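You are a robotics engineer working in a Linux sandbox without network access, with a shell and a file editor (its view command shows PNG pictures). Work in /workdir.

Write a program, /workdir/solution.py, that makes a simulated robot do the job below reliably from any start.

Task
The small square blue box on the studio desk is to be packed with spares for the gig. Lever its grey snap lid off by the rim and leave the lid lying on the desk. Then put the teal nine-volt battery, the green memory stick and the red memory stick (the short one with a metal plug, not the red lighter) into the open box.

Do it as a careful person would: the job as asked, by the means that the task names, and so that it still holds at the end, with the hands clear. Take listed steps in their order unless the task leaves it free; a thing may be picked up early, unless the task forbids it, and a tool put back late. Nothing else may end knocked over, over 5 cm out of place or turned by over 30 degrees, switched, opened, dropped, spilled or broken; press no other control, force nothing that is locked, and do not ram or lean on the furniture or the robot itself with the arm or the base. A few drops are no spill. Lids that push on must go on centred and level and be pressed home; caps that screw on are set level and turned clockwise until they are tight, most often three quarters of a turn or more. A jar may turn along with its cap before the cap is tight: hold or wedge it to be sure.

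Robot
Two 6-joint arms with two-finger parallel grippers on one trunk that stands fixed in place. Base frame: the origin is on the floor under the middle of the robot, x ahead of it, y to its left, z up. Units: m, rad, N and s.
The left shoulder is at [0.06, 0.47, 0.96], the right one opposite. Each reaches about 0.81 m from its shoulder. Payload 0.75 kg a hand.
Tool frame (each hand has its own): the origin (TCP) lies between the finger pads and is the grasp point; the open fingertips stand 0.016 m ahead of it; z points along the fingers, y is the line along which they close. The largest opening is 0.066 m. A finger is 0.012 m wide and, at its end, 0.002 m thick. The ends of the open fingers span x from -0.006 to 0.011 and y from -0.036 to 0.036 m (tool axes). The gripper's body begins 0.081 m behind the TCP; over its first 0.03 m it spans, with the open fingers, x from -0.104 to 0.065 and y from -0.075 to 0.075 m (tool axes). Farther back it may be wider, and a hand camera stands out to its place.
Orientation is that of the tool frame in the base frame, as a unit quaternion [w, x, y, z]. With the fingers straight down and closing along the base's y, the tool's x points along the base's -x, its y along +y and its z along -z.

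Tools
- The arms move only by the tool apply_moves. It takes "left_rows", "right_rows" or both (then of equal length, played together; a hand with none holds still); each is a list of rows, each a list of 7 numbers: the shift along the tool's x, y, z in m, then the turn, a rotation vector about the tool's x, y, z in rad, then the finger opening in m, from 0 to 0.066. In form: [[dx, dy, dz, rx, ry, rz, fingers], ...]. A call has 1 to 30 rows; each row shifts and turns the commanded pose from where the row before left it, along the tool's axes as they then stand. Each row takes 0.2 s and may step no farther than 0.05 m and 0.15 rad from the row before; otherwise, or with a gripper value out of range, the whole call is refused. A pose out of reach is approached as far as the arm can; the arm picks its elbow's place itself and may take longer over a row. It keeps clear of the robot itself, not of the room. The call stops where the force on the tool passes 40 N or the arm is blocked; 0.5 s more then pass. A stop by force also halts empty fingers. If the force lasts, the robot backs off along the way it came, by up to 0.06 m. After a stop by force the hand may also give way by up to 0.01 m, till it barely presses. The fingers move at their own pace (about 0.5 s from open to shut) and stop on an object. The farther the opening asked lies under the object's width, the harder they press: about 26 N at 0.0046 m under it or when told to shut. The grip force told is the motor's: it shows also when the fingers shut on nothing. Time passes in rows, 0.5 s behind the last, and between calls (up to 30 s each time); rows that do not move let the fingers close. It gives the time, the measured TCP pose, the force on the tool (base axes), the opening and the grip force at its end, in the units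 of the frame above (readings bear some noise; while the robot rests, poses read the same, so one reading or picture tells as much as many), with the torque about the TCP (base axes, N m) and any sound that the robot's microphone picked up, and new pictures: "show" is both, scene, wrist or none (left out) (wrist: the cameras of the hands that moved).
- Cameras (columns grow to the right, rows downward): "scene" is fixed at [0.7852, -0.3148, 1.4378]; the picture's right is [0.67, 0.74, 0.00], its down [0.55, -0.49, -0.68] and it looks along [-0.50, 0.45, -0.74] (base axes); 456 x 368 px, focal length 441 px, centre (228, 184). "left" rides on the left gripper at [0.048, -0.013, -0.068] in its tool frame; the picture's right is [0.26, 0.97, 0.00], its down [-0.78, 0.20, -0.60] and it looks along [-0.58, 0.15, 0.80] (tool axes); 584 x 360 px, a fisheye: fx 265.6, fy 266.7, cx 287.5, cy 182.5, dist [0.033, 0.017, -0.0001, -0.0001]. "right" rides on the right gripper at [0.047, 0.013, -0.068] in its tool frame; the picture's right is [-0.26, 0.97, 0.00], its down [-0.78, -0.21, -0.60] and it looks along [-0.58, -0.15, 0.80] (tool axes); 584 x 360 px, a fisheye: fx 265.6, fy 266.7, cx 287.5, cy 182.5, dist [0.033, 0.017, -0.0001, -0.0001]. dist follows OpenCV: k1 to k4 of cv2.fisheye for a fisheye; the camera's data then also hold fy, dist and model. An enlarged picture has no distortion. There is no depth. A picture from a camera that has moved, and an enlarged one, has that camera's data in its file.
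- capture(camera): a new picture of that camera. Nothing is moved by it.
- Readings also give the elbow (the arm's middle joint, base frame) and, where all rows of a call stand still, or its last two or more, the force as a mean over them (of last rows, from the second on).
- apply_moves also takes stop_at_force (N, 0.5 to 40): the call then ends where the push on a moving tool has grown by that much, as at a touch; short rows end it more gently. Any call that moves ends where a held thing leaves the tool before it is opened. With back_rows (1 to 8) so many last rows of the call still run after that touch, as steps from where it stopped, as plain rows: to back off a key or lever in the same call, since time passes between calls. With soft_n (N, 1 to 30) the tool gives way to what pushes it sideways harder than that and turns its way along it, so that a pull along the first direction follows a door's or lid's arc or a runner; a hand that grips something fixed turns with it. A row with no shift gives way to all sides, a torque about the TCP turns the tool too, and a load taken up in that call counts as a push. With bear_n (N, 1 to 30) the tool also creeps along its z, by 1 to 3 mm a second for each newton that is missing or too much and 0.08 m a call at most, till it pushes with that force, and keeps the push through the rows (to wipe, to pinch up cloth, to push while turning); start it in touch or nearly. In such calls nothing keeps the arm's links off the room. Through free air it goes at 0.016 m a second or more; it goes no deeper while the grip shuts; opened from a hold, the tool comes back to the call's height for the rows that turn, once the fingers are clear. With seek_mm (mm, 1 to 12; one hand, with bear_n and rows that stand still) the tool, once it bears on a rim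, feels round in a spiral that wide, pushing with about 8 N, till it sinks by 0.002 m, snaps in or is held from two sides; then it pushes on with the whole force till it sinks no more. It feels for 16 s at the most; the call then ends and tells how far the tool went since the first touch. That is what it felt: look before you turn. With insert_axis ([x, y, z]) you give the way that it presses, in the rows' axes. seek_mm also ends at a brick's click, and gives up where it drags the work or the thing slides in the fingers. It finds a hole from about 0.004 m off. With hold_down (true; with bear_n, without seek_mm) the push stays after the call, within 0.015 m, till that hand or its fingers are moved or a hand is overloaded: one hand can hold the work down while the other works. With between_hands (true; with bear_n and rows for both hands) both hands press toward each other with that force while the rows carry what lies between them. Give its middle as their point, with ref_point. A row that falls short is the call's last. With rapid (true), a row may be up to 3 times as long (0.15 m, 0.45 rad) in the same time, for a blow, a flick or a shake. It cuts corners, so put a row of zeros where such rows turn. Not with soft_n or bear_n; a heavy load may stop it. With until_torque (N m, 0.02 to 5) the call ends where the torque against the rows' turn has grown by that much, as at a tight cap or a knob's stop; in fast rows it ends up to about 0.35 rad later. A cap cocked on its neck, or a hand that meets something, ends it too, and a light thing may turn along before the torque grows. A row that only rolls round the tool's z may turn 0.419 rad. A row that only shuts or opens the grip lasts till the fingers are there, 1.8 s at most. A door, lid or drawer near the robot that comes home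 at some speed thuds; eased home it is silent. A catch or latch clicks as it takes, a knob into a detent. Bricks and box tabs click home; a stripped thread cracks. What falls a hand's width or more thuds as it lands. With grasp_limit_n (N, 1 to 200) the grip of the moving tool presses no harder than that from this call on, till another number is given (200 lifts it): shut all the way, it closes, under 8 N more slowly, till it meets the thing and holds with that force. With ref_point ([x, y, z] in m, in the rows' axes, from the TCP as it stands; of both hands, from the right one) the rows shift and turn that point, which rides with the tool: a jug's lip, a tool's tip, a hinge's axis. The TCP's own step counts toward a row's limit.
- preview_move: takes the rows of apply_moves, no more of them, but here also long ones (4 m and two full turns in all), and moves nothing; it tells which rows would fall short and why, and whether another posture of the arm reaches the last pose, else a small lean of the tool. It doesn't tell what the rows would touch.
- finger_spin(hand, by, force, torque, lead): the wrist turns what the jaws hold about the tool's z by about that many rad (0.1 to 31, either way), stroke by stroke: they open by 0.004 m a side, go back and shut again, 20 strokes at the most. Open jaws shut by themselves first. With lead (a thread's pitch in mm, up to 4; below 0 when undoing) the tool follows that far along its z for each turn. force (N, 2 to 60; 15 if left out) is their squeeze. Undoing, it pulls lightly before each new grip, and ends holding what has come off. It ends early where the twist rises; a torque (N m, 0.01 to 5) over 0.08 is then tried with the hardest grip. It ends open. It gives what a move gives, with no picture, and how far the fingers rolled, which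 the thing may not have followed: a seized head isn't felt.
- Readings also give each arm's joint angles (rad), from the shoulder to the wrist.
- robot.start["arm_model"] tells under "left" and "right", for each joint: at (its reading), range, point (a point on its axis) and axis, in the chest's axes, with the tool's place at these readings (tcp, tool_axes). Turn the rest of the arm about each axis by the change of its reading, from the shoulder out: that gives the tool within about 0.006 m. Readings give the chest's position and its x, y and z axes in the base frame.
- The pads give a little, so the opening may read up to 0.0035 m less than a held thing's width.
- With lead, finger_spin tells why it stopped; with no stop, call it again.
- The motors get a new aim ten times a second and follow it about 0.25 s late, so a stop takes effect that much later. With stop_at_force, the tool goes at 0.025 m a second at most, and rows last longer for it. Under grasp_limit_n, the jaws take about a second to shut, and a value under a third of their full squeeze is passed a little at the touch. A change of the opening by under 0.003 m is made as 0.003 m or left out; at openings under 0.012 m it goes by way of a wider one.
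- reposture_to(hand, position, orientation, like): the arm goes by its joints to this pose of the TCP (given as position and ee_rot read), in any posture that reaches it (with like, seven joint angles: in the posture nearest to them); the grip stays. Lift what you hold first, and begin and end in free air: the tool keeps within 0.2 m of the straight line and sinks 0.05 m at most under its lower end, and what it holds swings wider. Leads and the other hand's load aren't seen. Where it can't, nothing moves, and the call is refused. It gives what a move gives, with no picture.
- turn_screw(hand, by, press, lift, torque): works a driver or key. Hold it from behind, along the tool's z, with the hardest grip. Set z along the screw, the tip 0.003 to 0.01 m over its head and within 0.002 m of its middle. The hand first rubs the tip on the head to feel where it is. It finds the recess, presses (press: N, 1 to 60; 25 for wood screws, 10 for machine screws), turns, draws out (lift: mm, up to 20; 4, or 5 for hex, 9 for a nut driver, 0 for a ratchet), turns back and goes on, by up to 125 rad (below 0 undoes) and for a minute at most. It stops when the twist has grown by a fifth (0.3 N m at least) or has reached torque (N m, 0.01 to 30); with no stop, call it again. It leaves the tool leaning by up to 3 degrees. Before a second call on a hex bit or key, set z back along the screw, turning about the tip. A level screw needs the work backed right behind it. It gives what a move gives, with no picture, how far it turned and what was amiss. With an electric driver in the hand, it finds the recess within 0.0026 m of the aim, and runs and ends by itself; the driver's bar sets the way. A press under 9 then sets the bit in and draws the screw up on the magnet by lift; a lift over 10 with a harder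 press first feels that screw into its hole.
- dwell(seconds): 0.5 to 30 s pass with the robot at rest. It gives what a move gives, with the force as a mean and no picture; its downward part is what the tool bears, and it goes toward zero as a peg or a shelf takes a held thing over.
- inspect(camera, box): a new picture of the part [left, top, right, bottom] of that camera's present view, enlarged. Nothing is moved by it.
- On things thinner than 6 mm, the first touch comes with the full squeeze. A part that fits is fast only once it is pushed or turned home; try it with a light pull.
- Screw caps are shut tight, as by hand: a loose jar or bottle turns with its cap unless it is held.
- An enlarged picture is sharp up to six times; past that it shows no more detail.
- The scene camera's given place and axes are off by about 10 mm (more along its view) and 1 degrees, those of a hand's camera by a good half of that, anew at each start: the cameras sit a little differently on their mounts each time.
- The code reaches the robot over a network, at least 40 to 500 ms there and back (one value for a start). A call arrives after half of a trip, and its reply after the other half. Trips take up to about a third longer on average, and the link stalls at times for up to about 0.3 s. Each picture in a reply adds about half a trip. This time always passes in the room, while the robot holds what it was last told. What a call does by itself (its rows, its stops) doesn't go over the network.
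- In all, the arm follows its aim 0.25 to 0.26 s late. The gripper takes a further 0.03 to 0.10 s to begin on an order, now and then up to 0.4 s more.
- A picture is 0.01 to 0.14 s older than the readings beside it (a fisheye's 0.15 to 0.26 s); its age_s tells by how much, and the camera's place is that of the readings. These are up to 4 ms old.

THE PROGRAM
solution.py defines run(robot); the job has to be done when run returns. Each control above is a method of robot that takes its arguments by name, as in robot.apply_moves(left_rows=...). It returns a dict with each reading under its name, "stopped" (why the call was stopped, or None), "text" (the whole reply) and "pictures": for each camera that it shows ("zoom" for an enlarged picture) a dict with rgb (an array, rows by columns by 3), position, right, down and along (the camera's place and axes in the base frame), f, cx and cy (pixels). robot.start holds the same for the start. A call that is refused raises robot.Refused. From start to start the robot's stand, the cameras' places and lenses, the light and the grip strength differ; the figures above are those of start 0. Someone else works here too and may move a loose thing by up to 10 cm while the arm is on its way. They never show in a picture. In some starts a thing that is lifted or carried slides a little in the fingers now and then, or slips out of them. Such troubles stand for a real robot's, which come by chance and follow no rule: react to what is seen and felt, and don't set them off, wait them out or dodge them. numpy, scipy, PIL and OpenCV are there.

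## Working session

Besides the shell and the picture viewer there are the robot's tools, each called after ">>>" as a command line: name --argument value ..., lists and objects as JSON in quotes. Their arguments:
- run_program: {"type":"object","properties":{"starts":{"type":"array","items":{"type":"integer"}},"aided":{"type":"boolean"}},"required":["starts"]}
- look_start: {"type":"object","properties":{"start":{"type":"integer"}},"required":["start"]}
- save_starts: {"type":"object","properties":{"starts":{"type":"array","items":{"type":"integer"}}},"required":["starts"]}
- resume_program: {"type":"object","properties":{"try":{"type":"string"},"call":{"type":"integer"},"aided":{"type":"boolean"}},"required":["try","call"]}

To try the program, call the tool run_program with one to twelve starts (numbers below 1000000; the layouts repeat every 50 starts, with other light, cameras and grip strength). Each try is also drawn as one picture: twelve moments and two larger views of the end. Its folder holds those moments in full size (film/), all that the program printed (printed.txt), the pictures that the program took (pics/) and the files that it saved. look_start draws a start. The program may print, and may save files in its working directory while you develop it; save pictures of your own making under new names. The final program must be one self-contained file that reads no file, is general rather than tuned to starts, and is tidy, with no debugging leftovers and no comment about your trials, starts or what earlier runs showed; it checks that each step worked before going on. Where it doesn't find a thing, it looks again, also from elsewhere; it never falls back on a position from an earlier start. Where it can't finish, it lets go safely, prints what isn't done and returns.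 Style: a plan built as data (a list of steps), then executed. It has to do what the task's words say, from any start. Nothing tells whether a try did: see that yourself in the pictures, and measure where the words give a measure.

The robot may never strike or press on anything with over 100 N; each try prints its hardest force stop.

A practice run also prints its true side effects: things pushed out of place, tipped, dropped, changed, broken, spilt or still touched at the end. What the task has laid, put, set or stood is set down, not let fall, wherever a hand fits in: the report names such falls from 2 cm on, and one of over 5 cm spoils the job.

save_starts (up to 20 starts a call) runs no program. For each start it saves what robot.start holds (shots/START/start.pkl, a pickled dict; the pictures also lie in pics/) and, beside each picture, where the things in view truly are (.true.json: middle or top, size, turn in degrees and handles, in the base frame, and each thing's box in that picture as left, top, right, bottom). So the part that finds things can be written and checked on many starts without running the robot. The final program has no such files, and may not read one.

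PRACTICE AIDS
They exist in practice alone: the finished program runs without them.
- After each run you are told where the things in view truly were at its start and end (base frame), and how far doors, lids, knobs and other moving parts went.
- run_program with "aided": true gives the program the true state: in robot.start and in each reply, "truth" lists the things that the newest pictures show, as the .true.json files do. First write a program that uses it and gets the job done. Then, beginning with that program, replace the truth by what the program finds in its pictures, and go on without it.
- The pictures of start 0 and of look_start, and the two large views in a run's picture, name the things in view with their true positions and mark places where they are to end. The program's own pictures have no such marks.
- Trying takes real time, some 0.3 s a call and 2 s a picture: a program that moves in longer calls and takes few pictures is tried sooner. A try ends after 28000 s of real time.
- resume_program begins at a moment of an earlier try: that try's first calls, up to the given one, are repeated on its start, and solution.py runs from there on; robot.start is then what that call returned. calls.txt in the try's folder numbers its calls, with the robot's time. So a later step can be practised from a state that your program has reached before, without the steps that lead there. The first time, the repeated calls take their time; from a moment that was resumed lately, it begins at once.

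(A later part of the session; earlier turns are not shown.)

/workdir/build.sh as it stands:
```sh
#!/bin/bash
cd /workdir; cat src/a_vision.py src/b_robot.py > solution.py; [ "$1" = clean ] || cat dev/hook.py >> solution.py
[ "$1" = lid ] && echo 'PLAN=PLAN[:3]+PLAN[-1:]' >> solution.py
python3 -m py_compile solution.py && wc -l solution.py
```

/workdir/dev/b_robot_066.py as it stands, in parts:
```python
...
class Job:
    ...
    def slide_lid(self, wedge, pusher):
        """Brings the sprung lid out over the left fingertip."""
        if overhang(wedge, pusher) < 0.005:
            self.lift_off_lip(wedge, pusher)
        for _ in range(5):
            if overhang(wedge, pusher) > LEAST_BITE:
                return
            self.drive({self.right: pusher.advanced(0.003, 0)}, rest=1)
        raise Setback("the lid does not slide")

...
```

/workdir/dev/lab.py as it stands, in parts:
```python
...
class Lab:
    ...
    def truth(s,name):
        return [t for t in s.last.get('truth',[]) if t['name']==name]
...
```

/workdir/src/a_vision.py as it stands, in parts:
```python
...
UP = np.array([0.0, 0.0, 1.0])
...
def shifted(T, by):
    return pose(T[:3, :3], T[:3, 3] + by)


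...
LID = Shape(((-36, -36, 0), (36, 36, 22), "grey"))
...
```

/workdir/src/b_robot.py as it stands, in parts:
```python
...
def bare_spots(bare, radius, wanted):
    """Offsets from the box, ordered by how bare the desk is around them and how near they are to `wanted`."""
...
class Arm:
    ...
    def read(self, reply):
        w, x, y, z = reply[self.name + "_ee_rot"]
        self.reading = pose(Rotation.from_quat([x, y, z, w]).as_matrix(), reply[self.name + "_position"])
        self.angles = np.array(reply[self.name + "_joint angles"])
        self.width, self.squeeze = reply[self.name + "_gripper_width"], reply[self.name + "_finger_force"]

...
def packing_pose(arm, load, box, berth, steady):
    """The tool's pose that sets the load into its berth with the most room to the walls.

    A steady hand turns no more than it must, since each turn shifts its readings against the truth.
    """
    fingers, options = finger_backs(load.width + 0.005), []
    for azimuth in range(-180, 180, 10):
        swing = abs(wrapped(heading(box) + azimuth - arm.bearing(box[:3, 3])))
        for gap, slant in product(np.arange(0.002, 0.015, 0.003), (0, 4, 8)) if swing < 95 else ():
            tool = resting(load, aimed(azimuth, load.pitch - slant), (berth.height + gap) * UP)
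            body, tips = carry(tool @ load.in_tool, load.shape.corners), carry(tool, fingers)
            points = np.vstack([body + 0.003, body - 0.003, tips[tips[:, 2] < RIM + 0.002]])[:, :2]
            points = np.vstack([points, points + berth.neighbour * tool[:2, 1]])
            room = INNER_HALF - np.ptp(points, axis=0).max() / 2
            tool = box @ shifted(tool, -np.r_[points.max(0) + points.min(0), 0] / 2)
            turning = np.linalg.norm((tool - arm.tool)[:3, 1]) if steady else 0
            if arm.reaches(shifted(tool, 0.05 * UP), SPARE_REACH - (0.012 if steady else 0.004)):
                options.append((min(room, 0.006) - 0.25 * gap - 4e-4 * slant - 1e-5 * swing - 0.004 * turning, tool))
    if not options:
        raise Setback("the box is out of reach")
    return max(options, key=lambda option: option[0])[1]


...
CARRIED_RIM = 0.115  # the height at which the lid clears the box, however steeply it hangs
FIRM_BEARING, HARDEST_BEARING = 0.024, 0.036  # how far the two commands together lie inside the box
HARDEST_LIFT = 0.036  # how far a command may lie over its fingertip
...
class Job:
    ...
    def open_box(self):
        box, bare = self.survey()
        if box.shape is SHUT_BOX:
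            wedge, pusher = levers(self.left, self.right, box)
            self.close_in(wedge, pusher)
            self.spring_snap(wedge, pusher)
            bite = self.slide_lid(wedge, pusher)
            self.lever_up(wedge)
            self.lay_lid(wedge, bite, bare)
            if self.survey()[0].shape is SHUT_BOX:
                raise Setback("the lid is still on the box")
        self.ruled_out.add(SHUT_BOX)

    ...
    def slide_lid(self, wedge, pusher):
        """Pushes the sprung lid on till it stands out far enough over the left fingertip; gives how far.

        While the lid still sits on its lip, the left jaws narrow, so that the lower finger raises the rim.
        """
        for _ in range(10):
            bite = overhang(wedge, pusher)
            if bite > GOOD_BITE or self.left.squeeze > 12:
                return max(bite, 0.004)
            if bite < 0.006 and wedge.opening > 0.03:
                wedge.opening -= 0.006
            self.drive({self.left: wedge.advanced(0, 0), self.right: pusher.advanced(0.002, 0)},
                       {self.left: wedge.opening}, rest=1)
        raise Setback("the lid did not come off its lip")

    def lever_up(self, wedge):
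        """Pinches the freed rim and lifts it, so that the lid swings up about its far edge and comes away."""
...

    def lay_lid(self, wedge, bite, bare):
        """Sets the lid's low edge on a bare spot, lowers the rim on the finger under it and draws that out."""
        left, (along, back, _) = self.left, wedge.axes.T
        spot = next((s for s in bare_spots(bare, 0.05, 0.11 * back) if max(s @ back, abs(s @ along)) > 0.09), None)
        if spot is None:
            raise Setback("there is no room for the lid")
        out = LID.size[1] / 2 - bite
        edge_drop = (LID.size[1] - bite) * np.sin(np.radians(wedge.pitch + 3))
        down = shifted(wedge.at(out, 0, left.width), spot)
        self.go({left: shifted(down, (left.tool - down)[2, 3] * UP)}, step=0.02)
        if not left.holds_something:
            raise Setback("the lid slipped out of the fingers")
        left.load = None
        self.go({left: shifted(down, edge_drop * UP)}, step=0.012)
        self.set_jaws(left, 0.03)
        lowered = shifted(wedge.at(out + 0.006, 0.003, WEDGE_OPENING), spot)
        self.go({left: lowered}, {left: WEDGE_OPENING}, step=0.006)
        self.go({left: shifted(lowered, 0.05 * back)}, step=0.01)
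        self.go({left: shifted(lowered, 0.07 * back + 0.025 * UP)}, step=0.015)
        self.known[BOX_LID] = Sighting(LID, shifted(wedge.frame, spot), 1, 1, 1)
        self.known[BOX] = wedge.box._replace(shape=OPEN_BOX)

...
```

View /workdir/viz/ends.png

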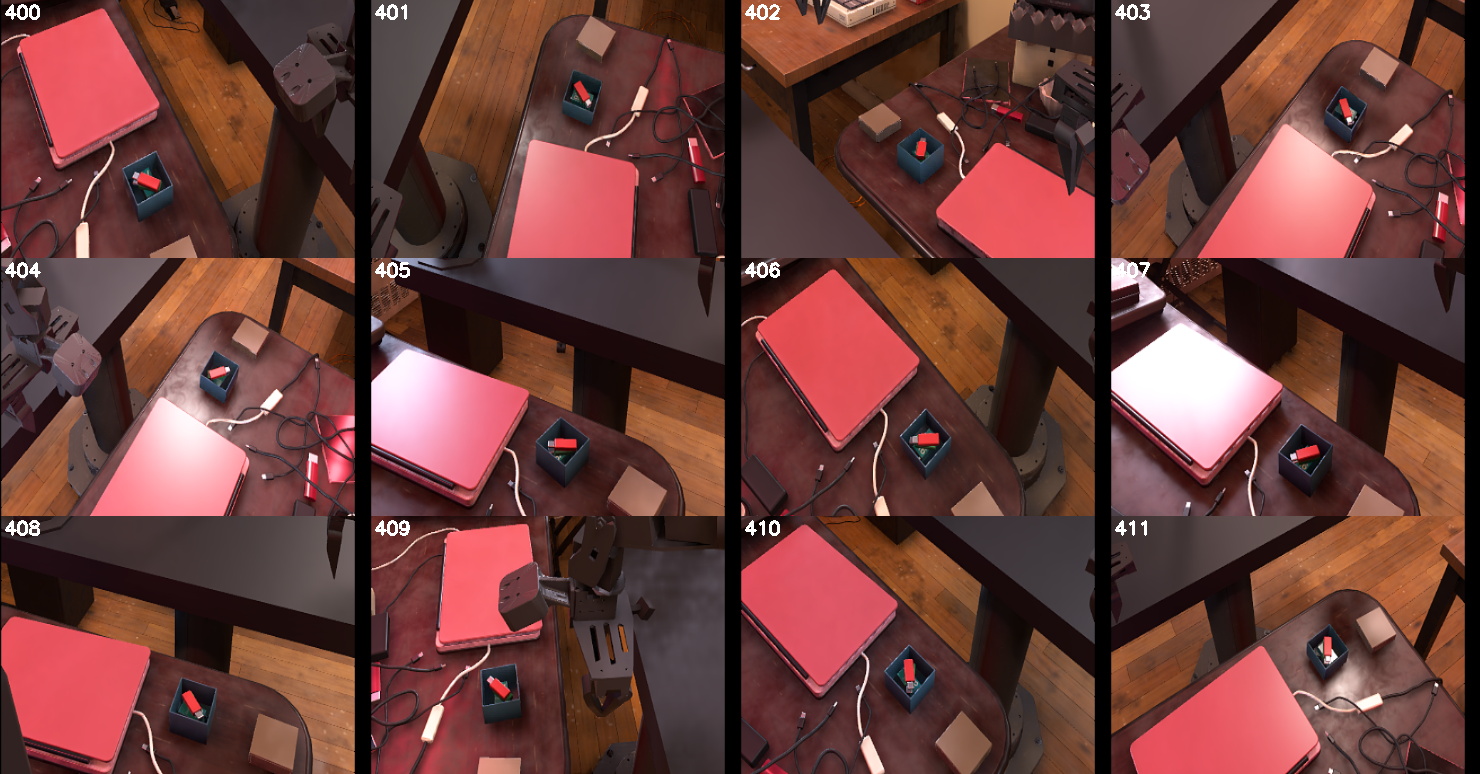

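```bash
cd /workdir && cp src/b_robot.py dev/b_robot_088.py && python3 - <<'E'
p='src/b_robot.py'; s=open(p).read()
def rep(a,b):
    global s
    assert s.count(a)==1,a
    s=s.replace(a,b)
rep("since each turn shifts its readings against the truth.","since the error of its readings changes as it turns.")
rep("FIRM_BEARING, HARDEST_BEARING = ","EDGE_BEYOND, EDGE_BELOW = 0.022, 0.031  # where the pinched lid's low edge hangs, from the lower fingertip\nFIRM_BEARING, HARDEST_BEARING = ")
rep("""            bite = self.slide_lid(wedge, pusher)
            self.lever_up(wedge)
            self.lay_lid(wedge, bite, bare)
""","""            self.slide_lid(wedge, pusher)
            self.lever_up(wedge)
            self.lay_lid(wedge, bare)
""")
rep("over the left fingertip; gives how far.","over the left fingertip.")
rep("                return max(bite, 0.004)\n","                return\n")
rep("def lay_lid(self, wedge, bite, bare):","def lay_lid(self, wedge, bare):")
rep("bare_spots(bare, 0.05, 0.11 * back) if max(s @ back, abs(s @ along)) > 0.09)","bare_spots(bare, 0.05, 0.12 * back) if max(s @ back, abs(s @ along)) > 0.105)")
rep("""        out = LID.size[1] / 2 - bite
        edge_drop = (LID.size[1] - bite) * np.sin(np.radians(wedge.pitch + 3))
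""","""        out = EDGE_BEYOND - LID.size[1] / 2
""")
rep("shifted(down, edge_drop * UP)","shifted(down, EDGE_BELOW * UP)")
rep("shifted(lowered, 0.05 * back)}","shifted(lowered, 0.065 * back)}")
rep("shifted(lowered, 0.07 * back + 0.025 * UP)","shifted(lowered, 0.085 * back + 0.025 * UP)")
open(p,'w').write(s)
E
awk 'length>120' src/*.py; sed -n '/def slide_lid/,/def check_lid/p' src/b_robot.py; ./build.sh lid
```

```text
    def slide_lid(self, wedge, pusher):
        """Pushes the sprung lid on till it stands out far enough over the left fingertip.

        While the lid still sits on its lip, the left jaws narrow, so that the lower finger raises the rim.
        """
        for _ in range(10):
            bite = overhang(wedge, pusher)
            if bite > GOOD_BITE or self.left.squeeze > 12:
                return
            if bite < 0.006 and wedge.opening > 0.03:
                wedge.opening -= 0.006
            self.drive({self.left: wedge.advanced(0, 0), self.right: pusher.advanced(0.002, 0)},
                       {self.left: wedge.opening}, rest=1)
        raise Setback("the lid did not come off its lip")

    def lever_up(self, wedge):
        """Pinches the freed rim and lifts it, so that the lid swings up about its far edge and comes away."""
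        left, right = self.arms
        self.set_jaws(left, min(wedge.opening, 0.034))
        self.go({right: shifted(right.tool, 0.02 * UP)}, step=0.02)
        self.go({right: backed_off(shifted(right.tool, 0.04 * UP), 0.05)})
        self.set_jaws(left, 0.0)
        left.load = Load(LID, None, left.width, wedge.pitch, left.tool)
        self.go({left: shifted(left.tool, (wedge.at(0, CARRIED_RIM, left.width) - left.tool)[2, 3] * UP)},
                step=0.008, within=0.006)
        if not left.holds_something:
            raise Setback("the lid slipped out of the fingers")

    def lay_lid(self, wedge, bare):
        """Sets the lid's low edge on a bare spot, lowers the rim on the finger under it and draws that out."""
        left, (along, back, _) = self.left, wedge.axes.T
        spot = next((s for s in bare_spots(bare, 0.05, 0.12 * back) if max(s @ back, abs(s @ along)) > 0.105), None)
        if spot is None:
            raise Setback("there is no room for the lid")
        out = EDGE_BEYOND - LID.size[1] / 2
        down = shifted(wedge.at(out, 0, left.width), spot)
        self.go({left: shifted(down, (left.tool - down)[2, 3] * UP)}, step=0.02)
        if not left.holds_something:
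            raise Setback("the lid slipped out of the fingers")
        left.load = None
        self.go({left: shifted(down, EDGE_BELOW * UP)}, step=0.012)
        self.set_jaws(left, 0.03)
        lowered = shifted(wedge.at(out + 0.006, 0.003, WEDGE_OPENING), spot)
        self.go({left: lowered}, {left: WEDGE_OPENING}, step=0.006)
        self.go({left: shifted(lowered, 0.065 * back)}, step=0.01)
        self.go({left: shifted(lowered, 0.085 * back + 0.025 * UP)}, step=0.015)
        self.known[BOX_LID] = Sighting(LID, shifted(wedge.frame, spot), 1, 1, 1)
        self.known[BOX] = wedge.box._replace(shape=OPEN_BOX)

    def check_lid(self):
1501 solution.py
```

>>> run_program --starts '[250,251,252,253,254,255]' --aided true

```text
start 250: the program ran to its end; ended at 79 s after 47 calls; force stops 0; side effects: none; picture: runs/089_start250/film.png
truly, at the start (base frame, m): ear plug box middle [0.49, 0.08, 0.771], turned -90.0 degrees; nine volt battery middle [0.53, -0.14, 0.792], turned -90.0 degrees; memory stick middle [0.476, -0.08, 0.787], turned -90.0 degrees; memory stick middle [0.566, -0.07, 0.787], turned -90.0 degrees; ear plug box lid middle [0.49, 0.08, 0.803], turned -90.0 degrees; laptop lid middle [0.526, -0.191, 0.78], turned to -0.0 degrees (shut 0.0, open 103.0); laptop middle [0.533, -0.191, 0.761], turned -86.0 degrees; white adapter lead middle [0.565, 0.027, 0.759]; usb plug middle [0.566, 0.02, 0.754], turned 80.0 degrees; video adapter middle [0.62, 0.115, 0.755], turned 76.0 degrees
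truly, at the end (base frame, m): ear plug box middle [0.485, 0.077, 0.771], turned -100.0 degrees; nine volt battery middle [0.53, -0.14, 0.792], turned -90.0 degrees; memory stick middle [0.476, -0.08, 0.787], turned -90.0 degrees; memory stick middle [0.566, -0.07, 0.787], turned -90.0 degrees; ear plug box lid middle [0.488, 0.202, 0.761], turned -110.0 degrees; laptop lid middle [0.526, -0.191, 0.78], turned to -0.0 degrees (shut 0.0, open 103.0); laptop middle [0.533, -0.191, 0.761], turned -86.0 degrees; bass fader middle [0.464, -0.602, 0.815], slid to -0.0 (shut 0.0, open 0.08); keys fader middle [0.464, -0.636, 0.815], slid to -0.0 (shut 0.0, open 0.08); video adapter middle [0.62, 0.115, 0.755], turned 76.0 degrees; guitar fader middle [0.464, -0.671, 0.815], slid to -0.0 (shut 0.0, open 0.08); white adapter lead middle [0.565, 0.027, 0.759]; usb plug middle [0.677, 0.266, 0.754], turned -62.0 degrees; red keyboard cutoff knob middle [0.607, -0.609, 0.886], turned to 108.0 degrees (shut 0.0, open 270.0); usb plug middle [0.566, 0.02, 0.754], turned 80.0 degrees
truly, parts that move: laptop lid turns from 0 (shut) to 103 (open) degrees: -0 at the start, -0 to -0 on the way, -0 at the end; kick fader slides from 0 (shut) to 80 (open) mm: -0 at the start, -0 to -0 on the way, -0 at the end; snare fader slides from 0 (shut) to 80 (open) mm: -0 at the start, -0 to -0 on the way, -0 at the end; hats fader slides from 0 (shut) to 80 (open) mm: -0 at the start, -0 to -0 on the way, -0 at the end; bass fader slides from 0 (shut) to 80 (open) mm: -0 at the start, -0 to -0 on the way, -0 at the end; red keyboard octave down button slides from 0 (shut) to 2 (open) mm: -0 at the start, -0 to -0 on the way, -0 at the end; red keyboard arp button slides from 0 (shut) to 2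 (open) mm: -0 at the start, -0 to -0 on the way, -0 at the end; keys fader slides from 0 (shut) to 80 (open) mm: -0 at the start, -0 to -0 on the way, -0 at the end
Done.

start 251: the program ran to its end; ended at 84 s after 41 calls; force stops 0; side effects: none; picture: runs/089_start251/film.png
truly, at the start (base frame, m): ear plug box middle [0.49, 0.13, 0.771], turned -90.0 degrees; nine volt battery middle [0.53, -0.09, 0.792], turned -90.0 degrees; memory stick middle [0.476, -0.03, 0.787], turned -90.0 degrees; memory stick middle [0.566, -0.02, 0.787], turned -90.0 degrees; ear plug box lid middle [0.49, 0.13, 0.803], turned -90.0 degrees; white adapter lead middle [0.565, 0.077, 0.759]; laptop lid middle [0.526, -0.141, 0.78], turned to -0.0 degrees (shut 0.0, open 103.0); video adapter middle [0.62, 0.165, 0.755], turned 76.0 degrees; usb plug middle [0.566, 0.07, 0.754], turned 80.0 degrees; laptop middle [0.533, -0.141, 0.761], turned -86.0 degrees; loose usb cable middle [0.66, 0.181, 0.755]; jack plug middle [0.622, 0.056, 0.754], turned 13.0 degrees; usb plug middle [0.677, 0.315, 0.754], turned -62.0 degrees
truly, at the end (base frame, m): ear plug box middle [0.489, 0.131, 0.771], turned -97.0 degrees; nine volt battery middle [0.53, -0.09, 0.792], turned -90.0 degrees; memory stick middle [0.476, -0.03, 0.787], turned -90.0 degrees; memory stick middle [0.566, -0.02, 0.787], turned -90.0 degrees; ear plug box lid middle [0.493, 0.253, 0.761], turned -109.0 degrees; laptop lid middle [0.526, -0.141, 0.78], turned to -0.0 degrees (shut 0.0, open 103.0); first b key middle [0.515, -0.544, 0.856], turned to -0.0 degrees (shut 0.0, open 4.0); first a sharp key middle [0.534, -0.531, 0.865], turned to -0.0 degrees (shut 0.0, open 6.0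); laptop middle [0.533, -0.141, 0.761], turned -86.0 degrees; red keyboard octave down button middle [0.625, -0.421, 0.88], slid to -0.0 (shut 0.0, open 0.002); second c key middle [0.515, -0.564, 0.856], turned to -0.0 degrees (shut 0.0, open 4.0); red keyboard arp button middle [0.625, -0.451, 0.88], slid to -0.0 (shut 0.0, open 0.002); second c sharp key middle [0.535, -0.576, 0.865], turned to -0.0 degrees (shut 0.0, open 6.0); second d sharp key middle [0.535, -0.599, 0.865], turned to -0.0 degrees (shut 0.0, open 6.0); white adapter lead middle [0.565, 0.077, 0.759]; second f key middle [0.516, -0.631, 0.856], turned to -0.0 degrees (shut 0.0, open 4.0)
truly, parts that move: laptop lid turns from 0 (shut) to 103 (open) degrees: -0 at the start, -0 to -0 on the way, -0 at the end; kick fader slides from 0 (shut) to 80 (open) mm: -0 at the start, -0 to -0 on the way, -0 at the end; snare fader slides from 0 (shut) to 80 (open) mm: -0 at the start, -0 to -0 on the way, -0 at the end; first f key turns from 0 (shut) to 4 (open) degrees: -0 at the start, -0 to -0 on the way, -0 at the end; hats fader slides from 0 (shut) to 80 (open) mm: -0 at the start, -0 to -0 on the way, -0 at the end; first f sharp key turns from 0 (shut) to 6 (open) degrees: -0 at the start, -0 to -0 on the way, -0 at the end; first g sharp key turns from 0 (shut) to 6 (open) degrees: -0 at the start, -0 to -0 on the way, -0 at the end; red keyboard octave down button slides from 0 (shut) to 2 (open) mm: -0 at the start, -0 to -0 on the way, -0 at the end
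Done.

start 252: the program ran to its end; ended at 88 s after 42 calls; force stops 0; side effects: none; picture: runs/089_start252/film.png
truly, at the start (base frame, m): ear plug box middle [0.39, 0.08, 0.771], turned -90.0 degrees; nine volt battery middle [0.43, -0.14, 0.792], turned -90.0 degrees; memory stick middle [0.376, -0.08, 0.787], turned -90.0 degrees; memory stick middle [0.466, -0.07, 0.787], turned -90.0 degrees; laptop lid middle [0.426, -0.191, 0.78], turned to -0.0 degrees (shut 0.0, open 103.0); ear plug box lid middle [0.39, 0.08, 0.803], turned -90.0 degrees; laptop middle [0.433, -0.191, 0.761], turned -86.0 degrees; white adapter lead middle [0.465, 0.027, 0.759]; usb plug middle [0.466, 0.02, 0.754], turned 80.0 degrees; jack plug middle [0.522, 0.006, 0.754], turned 13.0 degrees; usb plug middle [0.574, -0.019, 0.754], turned 38.0 degrees; video adapter middle [0.52, 0.115, 0.755], turned 76.0 degrees; loose usb cable middle [0.56, 0.131, 0.755]; usb hub lead middle [0.628, -0.226, 0.754]; usb hub middle [0.666, -0.07, 0.76], turned -78.0 degrees; lighter middle [0.649, 0.032, 0.757], turned -164.0 degrees
truly, at the end (base frame, m): ear plug box middle [0.389, 0.082, 0.771], turned -91.0 degrees; nine volt battery middle [0.43, -0.14, 0.792], turned -90.0 degrees; memory stick middle [0.376, -0.08, 0.787], turned -90.0 degrees; memory stick middle [0.466, -0.07, 0.787], turned -90.0 degrees; ear plug box lid middle [0.396, 0.194, 0.761], turned -92.0 degrees; laptop lid middle [0.426, -0.191, 0.78], turned to -0.0 degrees (shut 0.0, open 103.0); kick fader middle [0.364, -0.498, 0.815], slid to -0.0 (shut 0.0, open 0.08); laptop middle [0.433, -0.191, 0.761], turned -86.0 degrees; first f key middle [0.414, -0.524, 0.856], turned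 to -0.0 degrees (shut 0.0, open 4.0); snare fader middle [0.364, -0.533, 0.815], slid to -0.0 (shut 0.0, open 0.08); first g key middle [0.41, -0.548, 0.855], turned to -0.0 degrees (shut 0.0, open 4.0); first a key middle [0.41, -0.57, 0.855], turned to -0.0 degrees (shut 0.0, open 4.0); hats fader middle [0.364, -0.567, 0.815], slid to -0.0 (shut 0.0, open 0.08); first b key middle [0.415, -0.594, 0.856], turned to -0.0 degrees (shut 0.0, open 4.0); bass fader middle [0.364, -0.602, 0.815], slid to -0.0 (shut 0.0, open 0.08); second c key middle [0.415, -0.614, 0.856], turned to -0.0 degrees (shut 0.0, open 4.0)
truly, parts that move: laptop lid turns from 0 (shut) to 103 (open) degrees: -0 at the start, -0 to -0 on the way, -0 at the end; kick fader slides from 0 (shut) to 80 (open) mm: -0 at the start, -0 to -0 on the way, -0 at the end; first f key turns from 0 (shut) to 4 (open) degrees: -0 at the start, -0 to -0 on the way, -0 at the end; snare fader slides from 0 (shut) to 80 (open) mm: -0 at the start, -0 to -0 on the way, -0 at the end; first f sharp key turns from 0 (shut) to 6 (open) degrees: -0 at the start, -0 to -0 on the way, -0 at the end; first g key turns from 0 (shut) to 4 (open) degrees: -0 at the start, -0 to -0 on the way, -0 at the end; first g sharp key turns from 0 (shut) to 6 (open) degrees: -0 at the start, -0 to -0 on the way, -0 at the end; first a key turns from 0 (shut) to 4 (open) degrees: -0 at the start, -0 to -0 on the way, -0 at the end
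Done.

start 253: the program ran to its end; ended at 86 s after 41 calls; force stops 0; side effects: none; picture: runs/089_start253/film.png
truly, at the start (base frame, m): ear plug box middle [0.44, 0.13, 0.771], turned -90.0 degrees; nine volt battery middle [0.48, -0.09, 0.792], turned -90.0 degrees; memory stick middle [0.426, -0.03, 0.787], turned -90.0 degrees; memory stick middle [0.516, -0.02, 0.787], turned -90.0 degrees; laptop lid middle [0.476, -0.141, 0.78], turned to -0.0 degrees (shut 0.0, open 103.0); laptop middle [0.483, -0.141, 0.761], turned -86.0 degrees; ear plug box lid middle [0.44, 0.13, 0.803], turned -90.0 degrees; white adapter lead middle [0.515, 0.077, 0.759]; usb plug middle [0.516, 0.07, 0.754], turned 80.0 degrees; usb plug middle [0.624, 0.031, 0.754], turned 38.0 degrees; video adapter middle [0.57, 0.165, 0.755], turned 76.0 degrees; loose usb cable middle [0.609, 0.182, 0.755]; usb hub lead middle [0.678, -0.176, 0.754]; usb plug middle [0.627, 0.316, 0.754], turned -62.0 degrees; kick fader middle [0.414, -0.448, 0.815], slid to -0.0 (shut 0.0, open 0.08); red keyboard octave down button middle [0.575, -0.421, 0.88], slid to -0.0 (shut 0.0, open 0.002)
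truly, at the end (base frame, m): ear plug box middle [0.444, 0.136, 0.771], turned -85.0 degrees; nine volt battery middle [0.48, -0.09, 0.792], turned -90.0 degrees; memory stick middle [0.426, -0.03, 0.787], turned -90.0 degrees; memory stick middle [0.516, -0.02, 0.787], turned -90.0 degrees; first f key middle [0.464, -0.474, 0.856], turned to -0.0 degrees (shut 0.0, open 4.0); ear plug box lid middle [0.449, 0.257, 0.761], turned -97.0 degrees; snare fader middle [0.414, -0.483, 0.815], slid to -0.0 (shut 0.0, open 0.08); first f sharp key middle [0.484, -0.486, 0.865], turned to -0.0 degrees (shut 0.0, open 6.0); hats fader middle [0.414, -0.517, 0.815], slid to -0.0 (shut 0.0, open 0.08); first g sharp key middle [0.484, -0.509, 0.865], turned to -0.0 degrees (shut 0.0, open 6.0); laptop lid middle [0.476, -0.141, 0.78], turned to -0.0 degrees (shut 0.0, open 103.0); bass fader middle [0.414, -0.552, 0.815], slid to -0.0 (shut 0.0, open 0.08); laptop middle [0.483, -0.141, 0.761], turned -86.0 degrees; keys fader middle [0.414, -0.586, 0.815], slid to -0.0 (shut 0.0, open 0.08); guitar fader middle [0.414, -0.621, 0.815], slid to -0.0 (shut 0.0, open 0.08); video adapter middle [0.57, 0.165, 0.755], turned 76.0 degrees
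truly, parts that move: laptop lid turns from 0 (shut) to 103 (open) degrees: -0 at the start, -0 to -0 on the way, -0 at the end; kick fader slides from 0 (shut) to 80 (open) mm: -0 at the start, -0 to -0 on the way, -0 at the end; red keyboard octave down button slides from 0 (shut) to 2 (open) mm: -0 at the start, -0 to -0 on the way, -0 at the end; first f key turns from 0 (shut) to 4 (open) degrees: -0 at the start, -0 to -0 on the way, -0 at the end; snare fader slides from 0 (shut) to 80 (open) mm: -0 at the start, -0 to -0 on the way, -0 at the end; first g key turns from 0 (shut) to 4 (open) degrees: -0 at the start, -0 to -0 on the way, -0 at the end; first f sharp key turns from 0 (shut) to 6 (open) degrees: -0 at the start, -0 to -0 on the way, -0 at the end; hats fader slides from 0 (shut) to 80 (open) mm: -0 at the start, -0 to -0 on the way, -0 at the end
Done.

start 254: the program ran to its end; ended at 79 s after 42 calls; force stops 0; side effects: none; picture: runs/089_start254/film.png
truly, at the start (base frame, m): ear plug box middle [0.44, 0.03, 0.771], turned -90.0 degrees; nine volt battery middle [0.48, -0.19, 0.792], turned -90.0 degrees; memory stick middle [0.426, -0.13, 0.787], turned -90.0 degrees; memory stick middle [0.516, -0.12, 0.787], turned -90.0 degrees; ear plug box lid middle [0.44, 0.03, 0.803], turned -90.0 degrees; laptop lid middle [0.476, -0.241, 0.78], turned to -0.0 degrees (shut 0.0, open 103.0); laptop middle [0.483, -0.241, 0.761], turned -86.0 degrees; white adapter lead middle [0.515, -0.023, 0.759]; usb plug middle [0.516, -0.03, 0.754], turned 80.0 degrees; video adapter middle [0.57, 0.065, 0.755], turned 76.0 degrees; jack plug middle [0.572, -0.044, 0.754], turned 13.0 degrees; loose usb cable middle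 [0.609, 0.082, 0.755]; usb plug middle [0.624, -0.069, 0.754], turned 38.0 degrees; usb plug middle [0.627, 0.216, 0.754], turned -62.0 degrees; kick fader middle [0.414, -0.548, 0.815], slid to -0.0 (shut 0.0, open 0.08)
truly, at the end (base frame, m): ear plug box middle [0.447, 0.034, 0.771], turned -87.0 degrees; nine volt battery middle [0.48, -0.19, 0.792], turned -90.0 degrees; memory stick middle [0.426, -0.13, 0.787], turned -90.0 degrees; memory stick middle [0.516, -0.12, 0.787], turned -90.0 degrees; laptop lid middle [0.476, -0.241, 0.78], turned to -0.0 degrees (shut 0.0, open 103.0); laptop middle [0.483, -0.241, 0.761], turned -86.0 degrees; ear plug box lid middle [0.457, 0.16, 0.761], turned -89.0 degrees; kick fader middle [0.414, -0.548, 0.815], slid to -0.0 (shut 0.0, open 0.08); first f key middle [0.464, -0.574, 0.856], turned to -0.0 degrees (shut 0.0, open 4.0); snare fader middle [0.414, -0.583, 0.815], slid to -0.0 (shut 0.0, open 0.08); first f sharp key middle [0.484, -0.586, 0.865], turned to -0.0 degrees (shut 0.0, open 6.0); first g key middle [0.46, -0.598, 0.855], turned to -0.0 degrees (shut 0.0, open 4.0); first g sharp key middle [0.484, -0.609, 0.865], turned to -0.0 degrees (shut 0.0, open 6.0); hats fader middle [0.414, -0.617, 0.815], slid to -0.0 (shut 0.0, open 0.08); first a key middle [0.46, -0.62, 0.855], turned to -0.0 degrees (shut 0.0, open 4.0); first a sharp key middle [0.484, -0.631, 0.865], turned to -0.0 degrees (shut 0.0, open 6.0)
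truly, parts that move: laptop lid turns from 0 (shut) to 103 (open) degrees: -0 at the start, -0 to -0 on the way, -0 at the end; kick fader slides from 0 (shut) to 80 (open) mm: -0 at the start, -0 to -0 on the way, -0 at the end; first f key turns from 0 (shut) to 4 (open) degrees: -0 at the start, -0 to -0 on the way, -0 at the end; snare fader slides from 0 (shut) to 80 (open) mm: -0 at the start, -0 to -0 on the way, -0 at the end; first f sharp key turns from 0 (shut) to 6 (open) degrees: -0 at the start, -0 to -0 on the way, -0 at the end; first g key turns from 0 (shut) to 4 (open) degrees: -0 at the start, -0 to -0 on the way, -0 at the end; first g sharp key turns from 0 (shut) to 6 (open) degrees: -0 at the start, -0 to -0 on the way, -0 at the end; hats fader slides from 0 (shut) to 80 (open) mm: -0 at the start, -0 to -0 on the way, -0 at the end
Done.

start 255: the program ran to its end; ended at 82 s after 43 calls; force stops 0; side effects: none; picture: runs/089_start255/film.png
truly, at the start (base frame, m): ear plug box middle [0.44, 0.08, 0.771], turned -90.0 degrees; nine volt battery middle [0.48, -0.14, 0.792], turned -90.0 degrees; memory stick middle [0.426, -0.08, 0.787], turned -90.0 degrees; memory stick middle [0.516, -0.07, 0.787], turned -90.0 degrees; ear plug box lid middle [0.44, 0.08, 0.803], turned -90.0 degrees; white adapter lead middle [0.515, 0.027, 0.759]; video adapter middle [0.57, 0.115, 0.755], turned 76.0 degrees; usb plug middle [0.516, 0.02, 0.754], turned 80.0 degrees; laptop lid middle [0.476, -0.191, 0.78], turned to -0.0 degrees (shut 0.0, open 103.0); loose usb cable middle [0.61, 0.131, 0.755]; laptop middle [0.483, -0.191, 0.761], turned -86.0 degrees; jack plug middle [0.572, 0.006, 0.754], turned 13.0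 degrees; usb plug middle [0.627, 0.265, 0.754], turned -62.0 degrees; usb plug middle [0.624, -0.019, 0.754], turned 38.0 degrees; loose audio cable middle [0.702, 0.108, 0.763]; loose usb cable middle [0.703, 0.081, 0.758]
truly, at the end (base frame, m): ear plug box middle [0.44, 0.083, 0.771], turned -86.0 degrees; nine volt battery middle [0.48, -0.14, 0.792], turned -90.0 degrees; memory stick middle [0.426, -0.08, 0.787], turned -90.0 degrees; memory stick middle [0.516, -0.07, 0.787], turned -90.0 degrees; kick fader middle [0.414, -0.498, 0.815], slid to -0.0 (shut 0.0, open 0.08); ear plug box lid middle [0.444, 0.2, 0.761], turned -89.0 degrees; laptop lid middle [0.476, -0.191, 0.78], turned to -0.0 degrees (shut 0.0, open 103.0); snare fader middle [0.414, -0.533, 0.815], slid to -0.0 (shut 0.0, open 0.08); laptop middle [0.483, -0.191, 0.761], turned -86.0 degrees; first g key middle [0.46, -0.548, 0.855], turned to -0.0 degrees (shut 0.0, open 4.0); hats fader middle [0.414, -0.567, 0.815], slid to -0.0 (shut 0.0, open 0.08); first a key middle [0.46, -0.57, 0.855], turned to -0.0 degrees (shut 0.0, open 4.0); first b key middle [0.465, -0.594, 0.856], turned to -0.0 degrees (shut 0.0, open 4.0); bass fader middle [0.414, -0.602, 0.815], slid to -0.0 (shut 0.0, open 0.08); red keyboard hold button middle [0.576, -0.531, 0.88], slid to -0.0 (shut 0.0, open 0.002); second c key middle [0.465, -0.614, 0.856], turned to -0.0 degrees (shut 0.0, open 4.0)
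truly, parts that move: laptop lid turns from 0 (shut) to 103 (open) degrees: -0 at the start, -0 to -0 on the way, -0 at the end; kick fader slides from 0 (shut) to 80 (open) mm: -0 at the start, -0 to -0 on the way, -0 at the end; first f key turns from 0 (shut) to 4 (open) degrees: -0 at the start, -0 to -0 on the way, -0 at the end; snare fader slides from 0 (shut) to 80 (open) mm: -0 at the start, -0 to -0 on the way, -0 at the end; first g key turns from 0 (shut) to 4 (open) degrees: -0 at the start, -0 to -0 on the way, -0 at the end; first f sharp key turns from 0 (shut) to 6 (open) degrees: -0 at the start, -0 to -0 on the way, -0 at the end; hats fader slides from 0 (shut) to 80 (open) mm: -0 at the start, -0 to -0 on the way, -0 at the end; first g sharp key turns from 0 (shut) to 6 (open) degrees: -0 at the start, -0 to -0 on the way, -0 at the end
Done.
```

```bash
cd /workdir && ./build.sh clean && awk 'length>120' solution.py; python3 -m pyflakes solution.py 2>&1 | head; wc -l solution.py; diff solution.py dev/solution_088.py
```

```text
1422 solution.py
python3.13: No module named pyflakes
1422 solution.py
754c754
<     A steady hand turns no more than it must, since the error of its readings changes as it turns.
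---
>     A steady hand turns no more than it must, since each turn shifts its readings against the truth.
782d781
< EDGE_BEYOND, EDGE_BELOW = 0.022, 0.031  # where the pinched lid's low edge hangs, from the lower fingertip
1099c1098
<             self.slide_lid(wedge, pusher)
---
>             bite = self.slide_lid(wedge, pusher)
1101c1100
<             self.lay_lid(wedge, bare)
---
>             self.lay_lid(wedge, bite, bare)
1138c1137
<         """Pushes the sprung lid on till it stands out far enough over the left fingertip.
---
>         """Pushes the sprung lid on till it stands out far enough over the left fingertip; gives how far.
1145c1144
<                 return
---
>                 return max(bite, 0.004)
1165c1164
<     def lay_lid(self, wedge, bare):
---
>     def lay_lid(self, wedge, bite, bare):
1168c1167
<         spot = next((s for s in bare_spots(bare, 0.05, 0.12 * back) if max(s @ back, abs(s @ along)) > 0.105), None)
---
>         spot = next((s for s in bare_spots(bare, 0.05, 0.11 * back) if max(s @ back, abs(s @ along)) > 0.09), None)
1171c1170,1171
<         out = EDGE_BEYOND - LID.size[1] / 2
---
>         out = LID.size[1] / 2 - bite
>         edge_drop = (LID.size[1] - bite) * np.sin(np.radians(wedge.pitch + 3))
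1177c1177
<         self.go({left: shifted(down, EDGE_BELOW * UP)}, step=0.012)
---
>         self.go({left: shifted(down, edge_drop * UP)}, step=0.012)
1181,1182c1181,1182
<         self.go({left: shifted(lowered, 0.065 * back)}, step=0.01)
<         self.go({left: shifted(lowered, 0.085 * back + 0.025 * UP)}, step=0.015)
---
>         self.go({left: shifted(lowered, 0.05 * back)}, step=0.01)
>         self.go({left: shifted(lowered, 0.07 * back + 0.025 * UP)}, step=0.015)
```

>>> run_program --starts '[412,413,414,415,416,417,418,419,420,421,422,423]' --aided false

```text
start 412: the program ran to its end; ended at 336 s after 158 calls; force stops 0; side effects: none; picture: runs/090_start412/film.png
truly, at the start (base frame, m): ear plug box middle [0.49, 0.08, 0.771], turned -90.0 degrees; nine volt battery middle [0.53, -0.14, 0.792], turned -90.0 degrees; memory stick middle [0.476, -0.08, 0.787], turned -90.0 degrees; memory stick middle [0.566, -0.07, 0.787], turned -90.0 degrees; ear plug box lid middle [0.49, 0.08, 0.803], turned -90.0 degrees; laptop lid middle [0.526, -0.191, 0.78], turned to -0.0 degrees (shut 0.0, open 103.0); laptop middle [0.533, -0.191, 0.761], turned -86.0 degrees; white adapter lead middle [0.565, 0.027, 0.759]; usb plug middle [0.566, 0.02, 0.754], turned 80.0 degrees
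truly, at the end (base frame, m): ear plug box middle [0.495, 0.089, 0.771], turned -83.0 degrees; nine volt battery middle [0.498, 0.083, 0.762], turned -173.0 degrees; memory stick middle [0.495, 0.085, 0.783], turned -132.0 degrees; memory stick middle [0.496, 0.088, 0.775], turned -123.0 degrees; kick fader middle [0.464, -0.498, 0.815], slid to -0.0 (shut 0.0, open 0.08); ear plug box lid middle [0.49, 0.2, 0.761], turned -89.0 degrees; laptop lid middle [0.526, -0.191, 0.78], turned to -0.0 degrees (shut 0.0, open 103.0); first f key middle [0.514, -0.524, 0.856], turned to -0.0 degrees (shut 0.0, open 4.0); laptop middle [0.533, -0.191, 0.761], turned -86.0 degrees; first g key middle [0.51, -0.548, 0.855], turned to -0.0 degrees (shut 0.0, open 4.0); first f sharp key middle [0.534, -0.536, 0.865], turned to -0.0 degrees (shut 0.0, open 6.0); first a key middle [0.51, -0.57, 0.855], turned to -0.0 degrees (shut 0.0, open 4.0); first g sharp key middle [0.534, -0.559, 0.865], turned to -0.0 degrees (shut 0.0, open 6.0); red keyboard octave down button middle [0.625, -0.471, 0.88], slid to -0.0 (shut 0.0, open 0.002); first a sharp key middle [0.534, -0.581, 0.865], turned to -0.0 degrees (shut 0.0, open 6.0); first b key middle [0.515, -0.594, 0.856], turned to -0.0 degrees (shut 0.0, open 4.0)
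truly, parts that move: laptop lid turns from 0 (shut) to 103 (open) degrees: -0 at the start, -0 to -0 on the way, -0 at the end; first f key turns from 0 (shut) to 4 (open) degrees: -0 at the start, -0 to -0 on the way, -0 at the end; first f sharp key turns from 0 (shut) to 6 (open) degrees: -0 at the start, -0 to -0 on the way, -0 at the end; first g sharp key turns from 0 (shut) to 6 (open) degrees: -0 at the start, -0 to -0 on the way, -0 at the end; red keyboard octave down button slides from 0 (shut) to 2 (open) mm: -0 at the start, -0 to -0 on the way, -0 at the end; first a sharp key turns from 0 (shut) to 6 (open) degrees: -0 at the start, -0 to -0 on the way, -0 at the end; red keyboard arp button slides from 0 (shut) to 2 (open) mm: -0 at the start, -0 to -0 on the way, -0 at the end; kick fader slides from 0 (shut) to 80 (open) mm: -0 at the start, -0 to -0 on the way, -0 at the end
Done.

start 413: the program ran to its end; ended at 349 s after 166 calls; force stops 0; side effects: none; picture: runs/090_start413/film.png
truly, at the start (base frame, m): ear plug box middle [0.49, 0.13, 0.771], turned -90.0 degrees; nine volt battery middle [0.53, -0.09, 0.792], turned -90.0 degrees; memory stick middle [0.476, -0.03, 0.787], turned -90.0 degrees; memory stick middle [0.566, -0.02, 0.787], turned -90.0 degrees; ear plug box lid middle [0.49, 0.13, 0.803], turned -90.0 degrees; laptop lid middle [0.526, -0.141, 0.78], turned to -0.0 degrees (shut 0.0, open 103.0); white adapter lead middle [0.565, 0.077, 0.759]; laptop middle [0.533, -0.141, 0.761], turned -86.0 degrees; usb plug middle [0.566, 0.07, 0.754], turned 80.0 degrees; video adapter middle [0.62, 0.165, 0.755], turned 76.0 degrees; jack plug middle [0.622, 0.056, 0.754], turned 13.0 degrees
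truly, at the end (base frame, m): ear plug box middle [0.501, 0.131, 0.771], turned -84.0 degrees; nine volt battery middle [0.505, 0.125, 0.762], turned 5.0 degrees; memory stick middle [0.503, 0.13, 0.783], turned -133.0 degrees; memory stick middle [0.5, 0.133, 0.775], turned -134.0 degrees; ear plug box lid middle [0.491, 0.252, 0.761], turned -94.0 degrees; first f key middle [0.514, -0.474, 0.856], turned to -0.0 degrees (shut 0.0, open 4.0); first g key middle [0.51, -0.498, 0.855], turned to -0.0 degrees (shut 0.0, open 4.0); first f sharp key middle [0.534, -0.486, 0.865], turned to -0.0 degrees (shut 0.0, open 6.0); first a key middle [0.51, -0.52, 0.855], turned to -0.0 degrees (shut 0.0, open 4.0); first g sharp key middle [0.534, -0.509, 0.865], turned to -0.0 degrees (shut 0.0, open 6.0); first b key middle [0.515, -0.544, 0.856], turned to -0.0 degrees (shut 0.0, open 4.0); first a sharp key middle [0.534, -0.531, 0.865], turned to -0.0 degrees (shut 0.0, open 6.0); laptop lid middle [0.526, -0.141, 0.78], turned to -0.0 degrees (shut 0.0, open 103.0); second c key middle [0.515, -0.564, 0.856], turned to -0.0 degrees (shut 0.0, open 4.0); red keyboard octave down button middle [0.625, -0.421, 0.88], slid to -0.0 (shut 0.0, open 0.002); laptop middle [0.533, -0.141, 0.761], turned -86.0 degrees
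truly, parts that move: laptop lid turns from 0 (shut) to 103 (open) degrees: -0 at the start, -0 to -0 on the way, -0 at the end; snare fader slides from 0 (shut) to 80 (open) mm: -0 at the start, -0 to -0 on the way, -0 at the end; first f key turns from 0 (shut) to 4 (open) degrees: -0 at the start, -0 to -0 on the way, -0 at the end; first g key turns from 0 (shut) to 4 (open) degrees: -0 at the start, -0 to -0 on the way, -0 at the end; hats fader slides from 0 (shut) to 80 (open) mm: -0 at the start, -0 to -0 on the way, -0 at the end; first f sharp key turns from 0 (shut) to 6 (open) degrees: -0 at the start, -0 to -0 on the way, -0 at the end; first a key turns from 0 (shut) to 4 (open) degrees: -0 at the start, -0 to -0 on the way, -0 at the end; first g sharp key turns from 0 (shut) to 6 (open) degrees: -0 at the start, -0 to -0 on the way, -0 at the end
put the battery into the box: the battery has moved
Done.

start 414: the program ran to its end; ended at 203 s after 121 calls; force stops 0; side effects: none; picture: runs/090_start414/film.png
truly, at the start (base frame, m): ear plug box middle [0.39, 0.08, 0.771], turned -90.0 degrees; nine volt battery middle [0.43, -0.14, 0.792], turned -90.0 degrees; memory stick middle [0.376, -0.08, 0.787], turned -90.0 degrees; memory stick middle [0.466, -0.07, 0.787], turned -90.0 degrees; ear plug box lid middle [0.39, 0.08, 0.803], turned -90.0 degrees; laptop lid middle [0.426, -0.191, 0.78], turned to -0.0 degrees (shut 0.0, open 103.0); laptop middle [0.433, -0.191, 0.761], turned -86.0 degrees; white adapter lead middle [0.465, 0.027, 0.759]; usb plug middle [0.466, 0.02, 0.754], turned 80.0 degrees; video adapter middle [0.52, 0.115, 0.755], turned 76.0 degrees; loose usb cable middle [0.56, 0.131,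 0.755]; jack plug middle [0.522, 0.006, 0.754], turned 13.0 degrees; usb plug middle [0.577, 0.265, 0.754], turned -62.0 degrees; usb plug middle [0.574, -0.019, 0.754], turned 38.0 degrees; loose audio cable middle [0.652, 0.108, 0.763]; loose usb cable middle [0.653, 0.081, 0.758]
truly, at the end (base frame, m): ear plug box middle [0.386, 0.083, 0.771], turned -88.0 degrees; nine volt battery middle [0.385, 0.08, 0.762], turned -178.0 degrees; memory stick middle [0.384, 0.083, 0.783], turned -39.0 degrees; memory stick middle [0.38, 0.083, 0.775], turned -38.0 degrees; laptop lid middle [0.426, -0.191, 0.78], turned to -0.0 degrees (shut 0.0, open 103.0); ear plug box lid middle [0.397, 0.193, 0.761], turned -90.0 degrees; kick fader middle [0.364, -0.498, 0.815], slid to -0.0 (shut 0.0, open 0.08); laptop middle [0.433, -0.191, 0.761], turned -86.0 degrees; first f key middle [0.414, -0.524, 0.856], turned to -0.0 degrees (shut 0.0, open 4.0); snare fader middle [0.364, -0.533, 0.815], slid to -0.0 (shut 0.0, open 0.08); red keyboard octave down button middle [0.525, -0.471, 0.88], slid to -0.0 (shut 0.0, open 0.002); first g key middle [0.41, -0.548, 0.855], turned to -0.0 degrees (shut 0.0, open 4.0); first a key middle [0.41, -0.57, 0.855], turned to -0.0 degrees (shut 0.0, open 4.0); hats fader middle [0.364, -0.567, 0.815], slid to -0.0 (shut 0.0, open 0.08); first a sharp key middle [0.434, -0.581, 0.865], turned to -0.0 degrees (shut 0.0, open 6.0); first b key middle [0.415, -0.594, 0.856], turned to -0.0 degrees (shut 0.0, open 4.0)
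truly, parts that move: laptop lid turns from 0 (shut) to 103 (open) degrees: -0 at the start, -0 to -0 on the way, -0 at the end; kick fader slides from 0 (shut) to 80 (open) mm: -0 at the start, -0 to -0 on the way, -0 at the end; first f key turns from 0 (shut) to 4 (open) degrees: -0 at the start, -0 to -0 on the way, -0 at the end; snare fader slides from 0 (shut) to 80 (open) mm: -0 at the start, -0 to -0 on the way, -0 at the end; first f sharp key turns from 0 (shut) to 6 (open) degrees: -0 at the start, -0 to -0 on the way, -0 at the end; first g key turns from 0 (shut) to 4 (open) degrees: -0 at the start, -0 to -0 on the way, -0 at the end; first g sharp key turns from 0 (shut) to 6 (open) degrees: -0 at the start, -0 to -0 on the way, -0 at the end; first a key turns from 0 (shut) to 4 (open) degrees: -0 at the start, -0 to -0 on the way, -0 at the end
Done.

start 415: the program ran to its end; ended at 387 s after 217 calls; force stops 1, the hardest at 40 N; side effects: none; picture: runs/090_start415/film.png
truly, at the start (base frame, m): ear plug box middle [0.44, 0.13, 0.771], turned -90.0 degrees; nine volt battery middle [0.48, -0.09, 0.792], turned -90.0 degrees; memory stick middle [0.426, -0.03, 0.787], turned -90.0 degrees; memory stick middle [0.516, -0.02, 0.787], turned -90.0 degrees; ear plug box lid middle [0.44, 0.13, 0.803], turned -90.0 degrees; laptop lid middle [0.476, -0.141, 0.78], turned to -0.0 degrees (shut 0.0, open 103.0); laptop middle [0.483, -0.141, 0.761], turned -86.0 degrees; video adapter middle [0.57, 0.165, 0.755], turned 76.0 degrees; usb plug middle [0.627, 0.316, 0.754], turned -62.0 degrees; loose usb cable middle [0.609, 0.182, 0.755]; white adapter lead middle [0.515, 0.077, 0.759]; usb plug middle [0.516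, 0.07, 0.754], turned 80.0 degrees; jack plug middle [0.572, 0.056, 0.754], turned 13.0 degrees; kick fader middle [0.414, -0.448, 0.815], slid to -0.0 (shut 0.0, open 0.08); usb plug middle [0.624, 0.031, 0.754], turned 38.0 degrees; loose audio cable middle [0.702, 0.159, 0.763]
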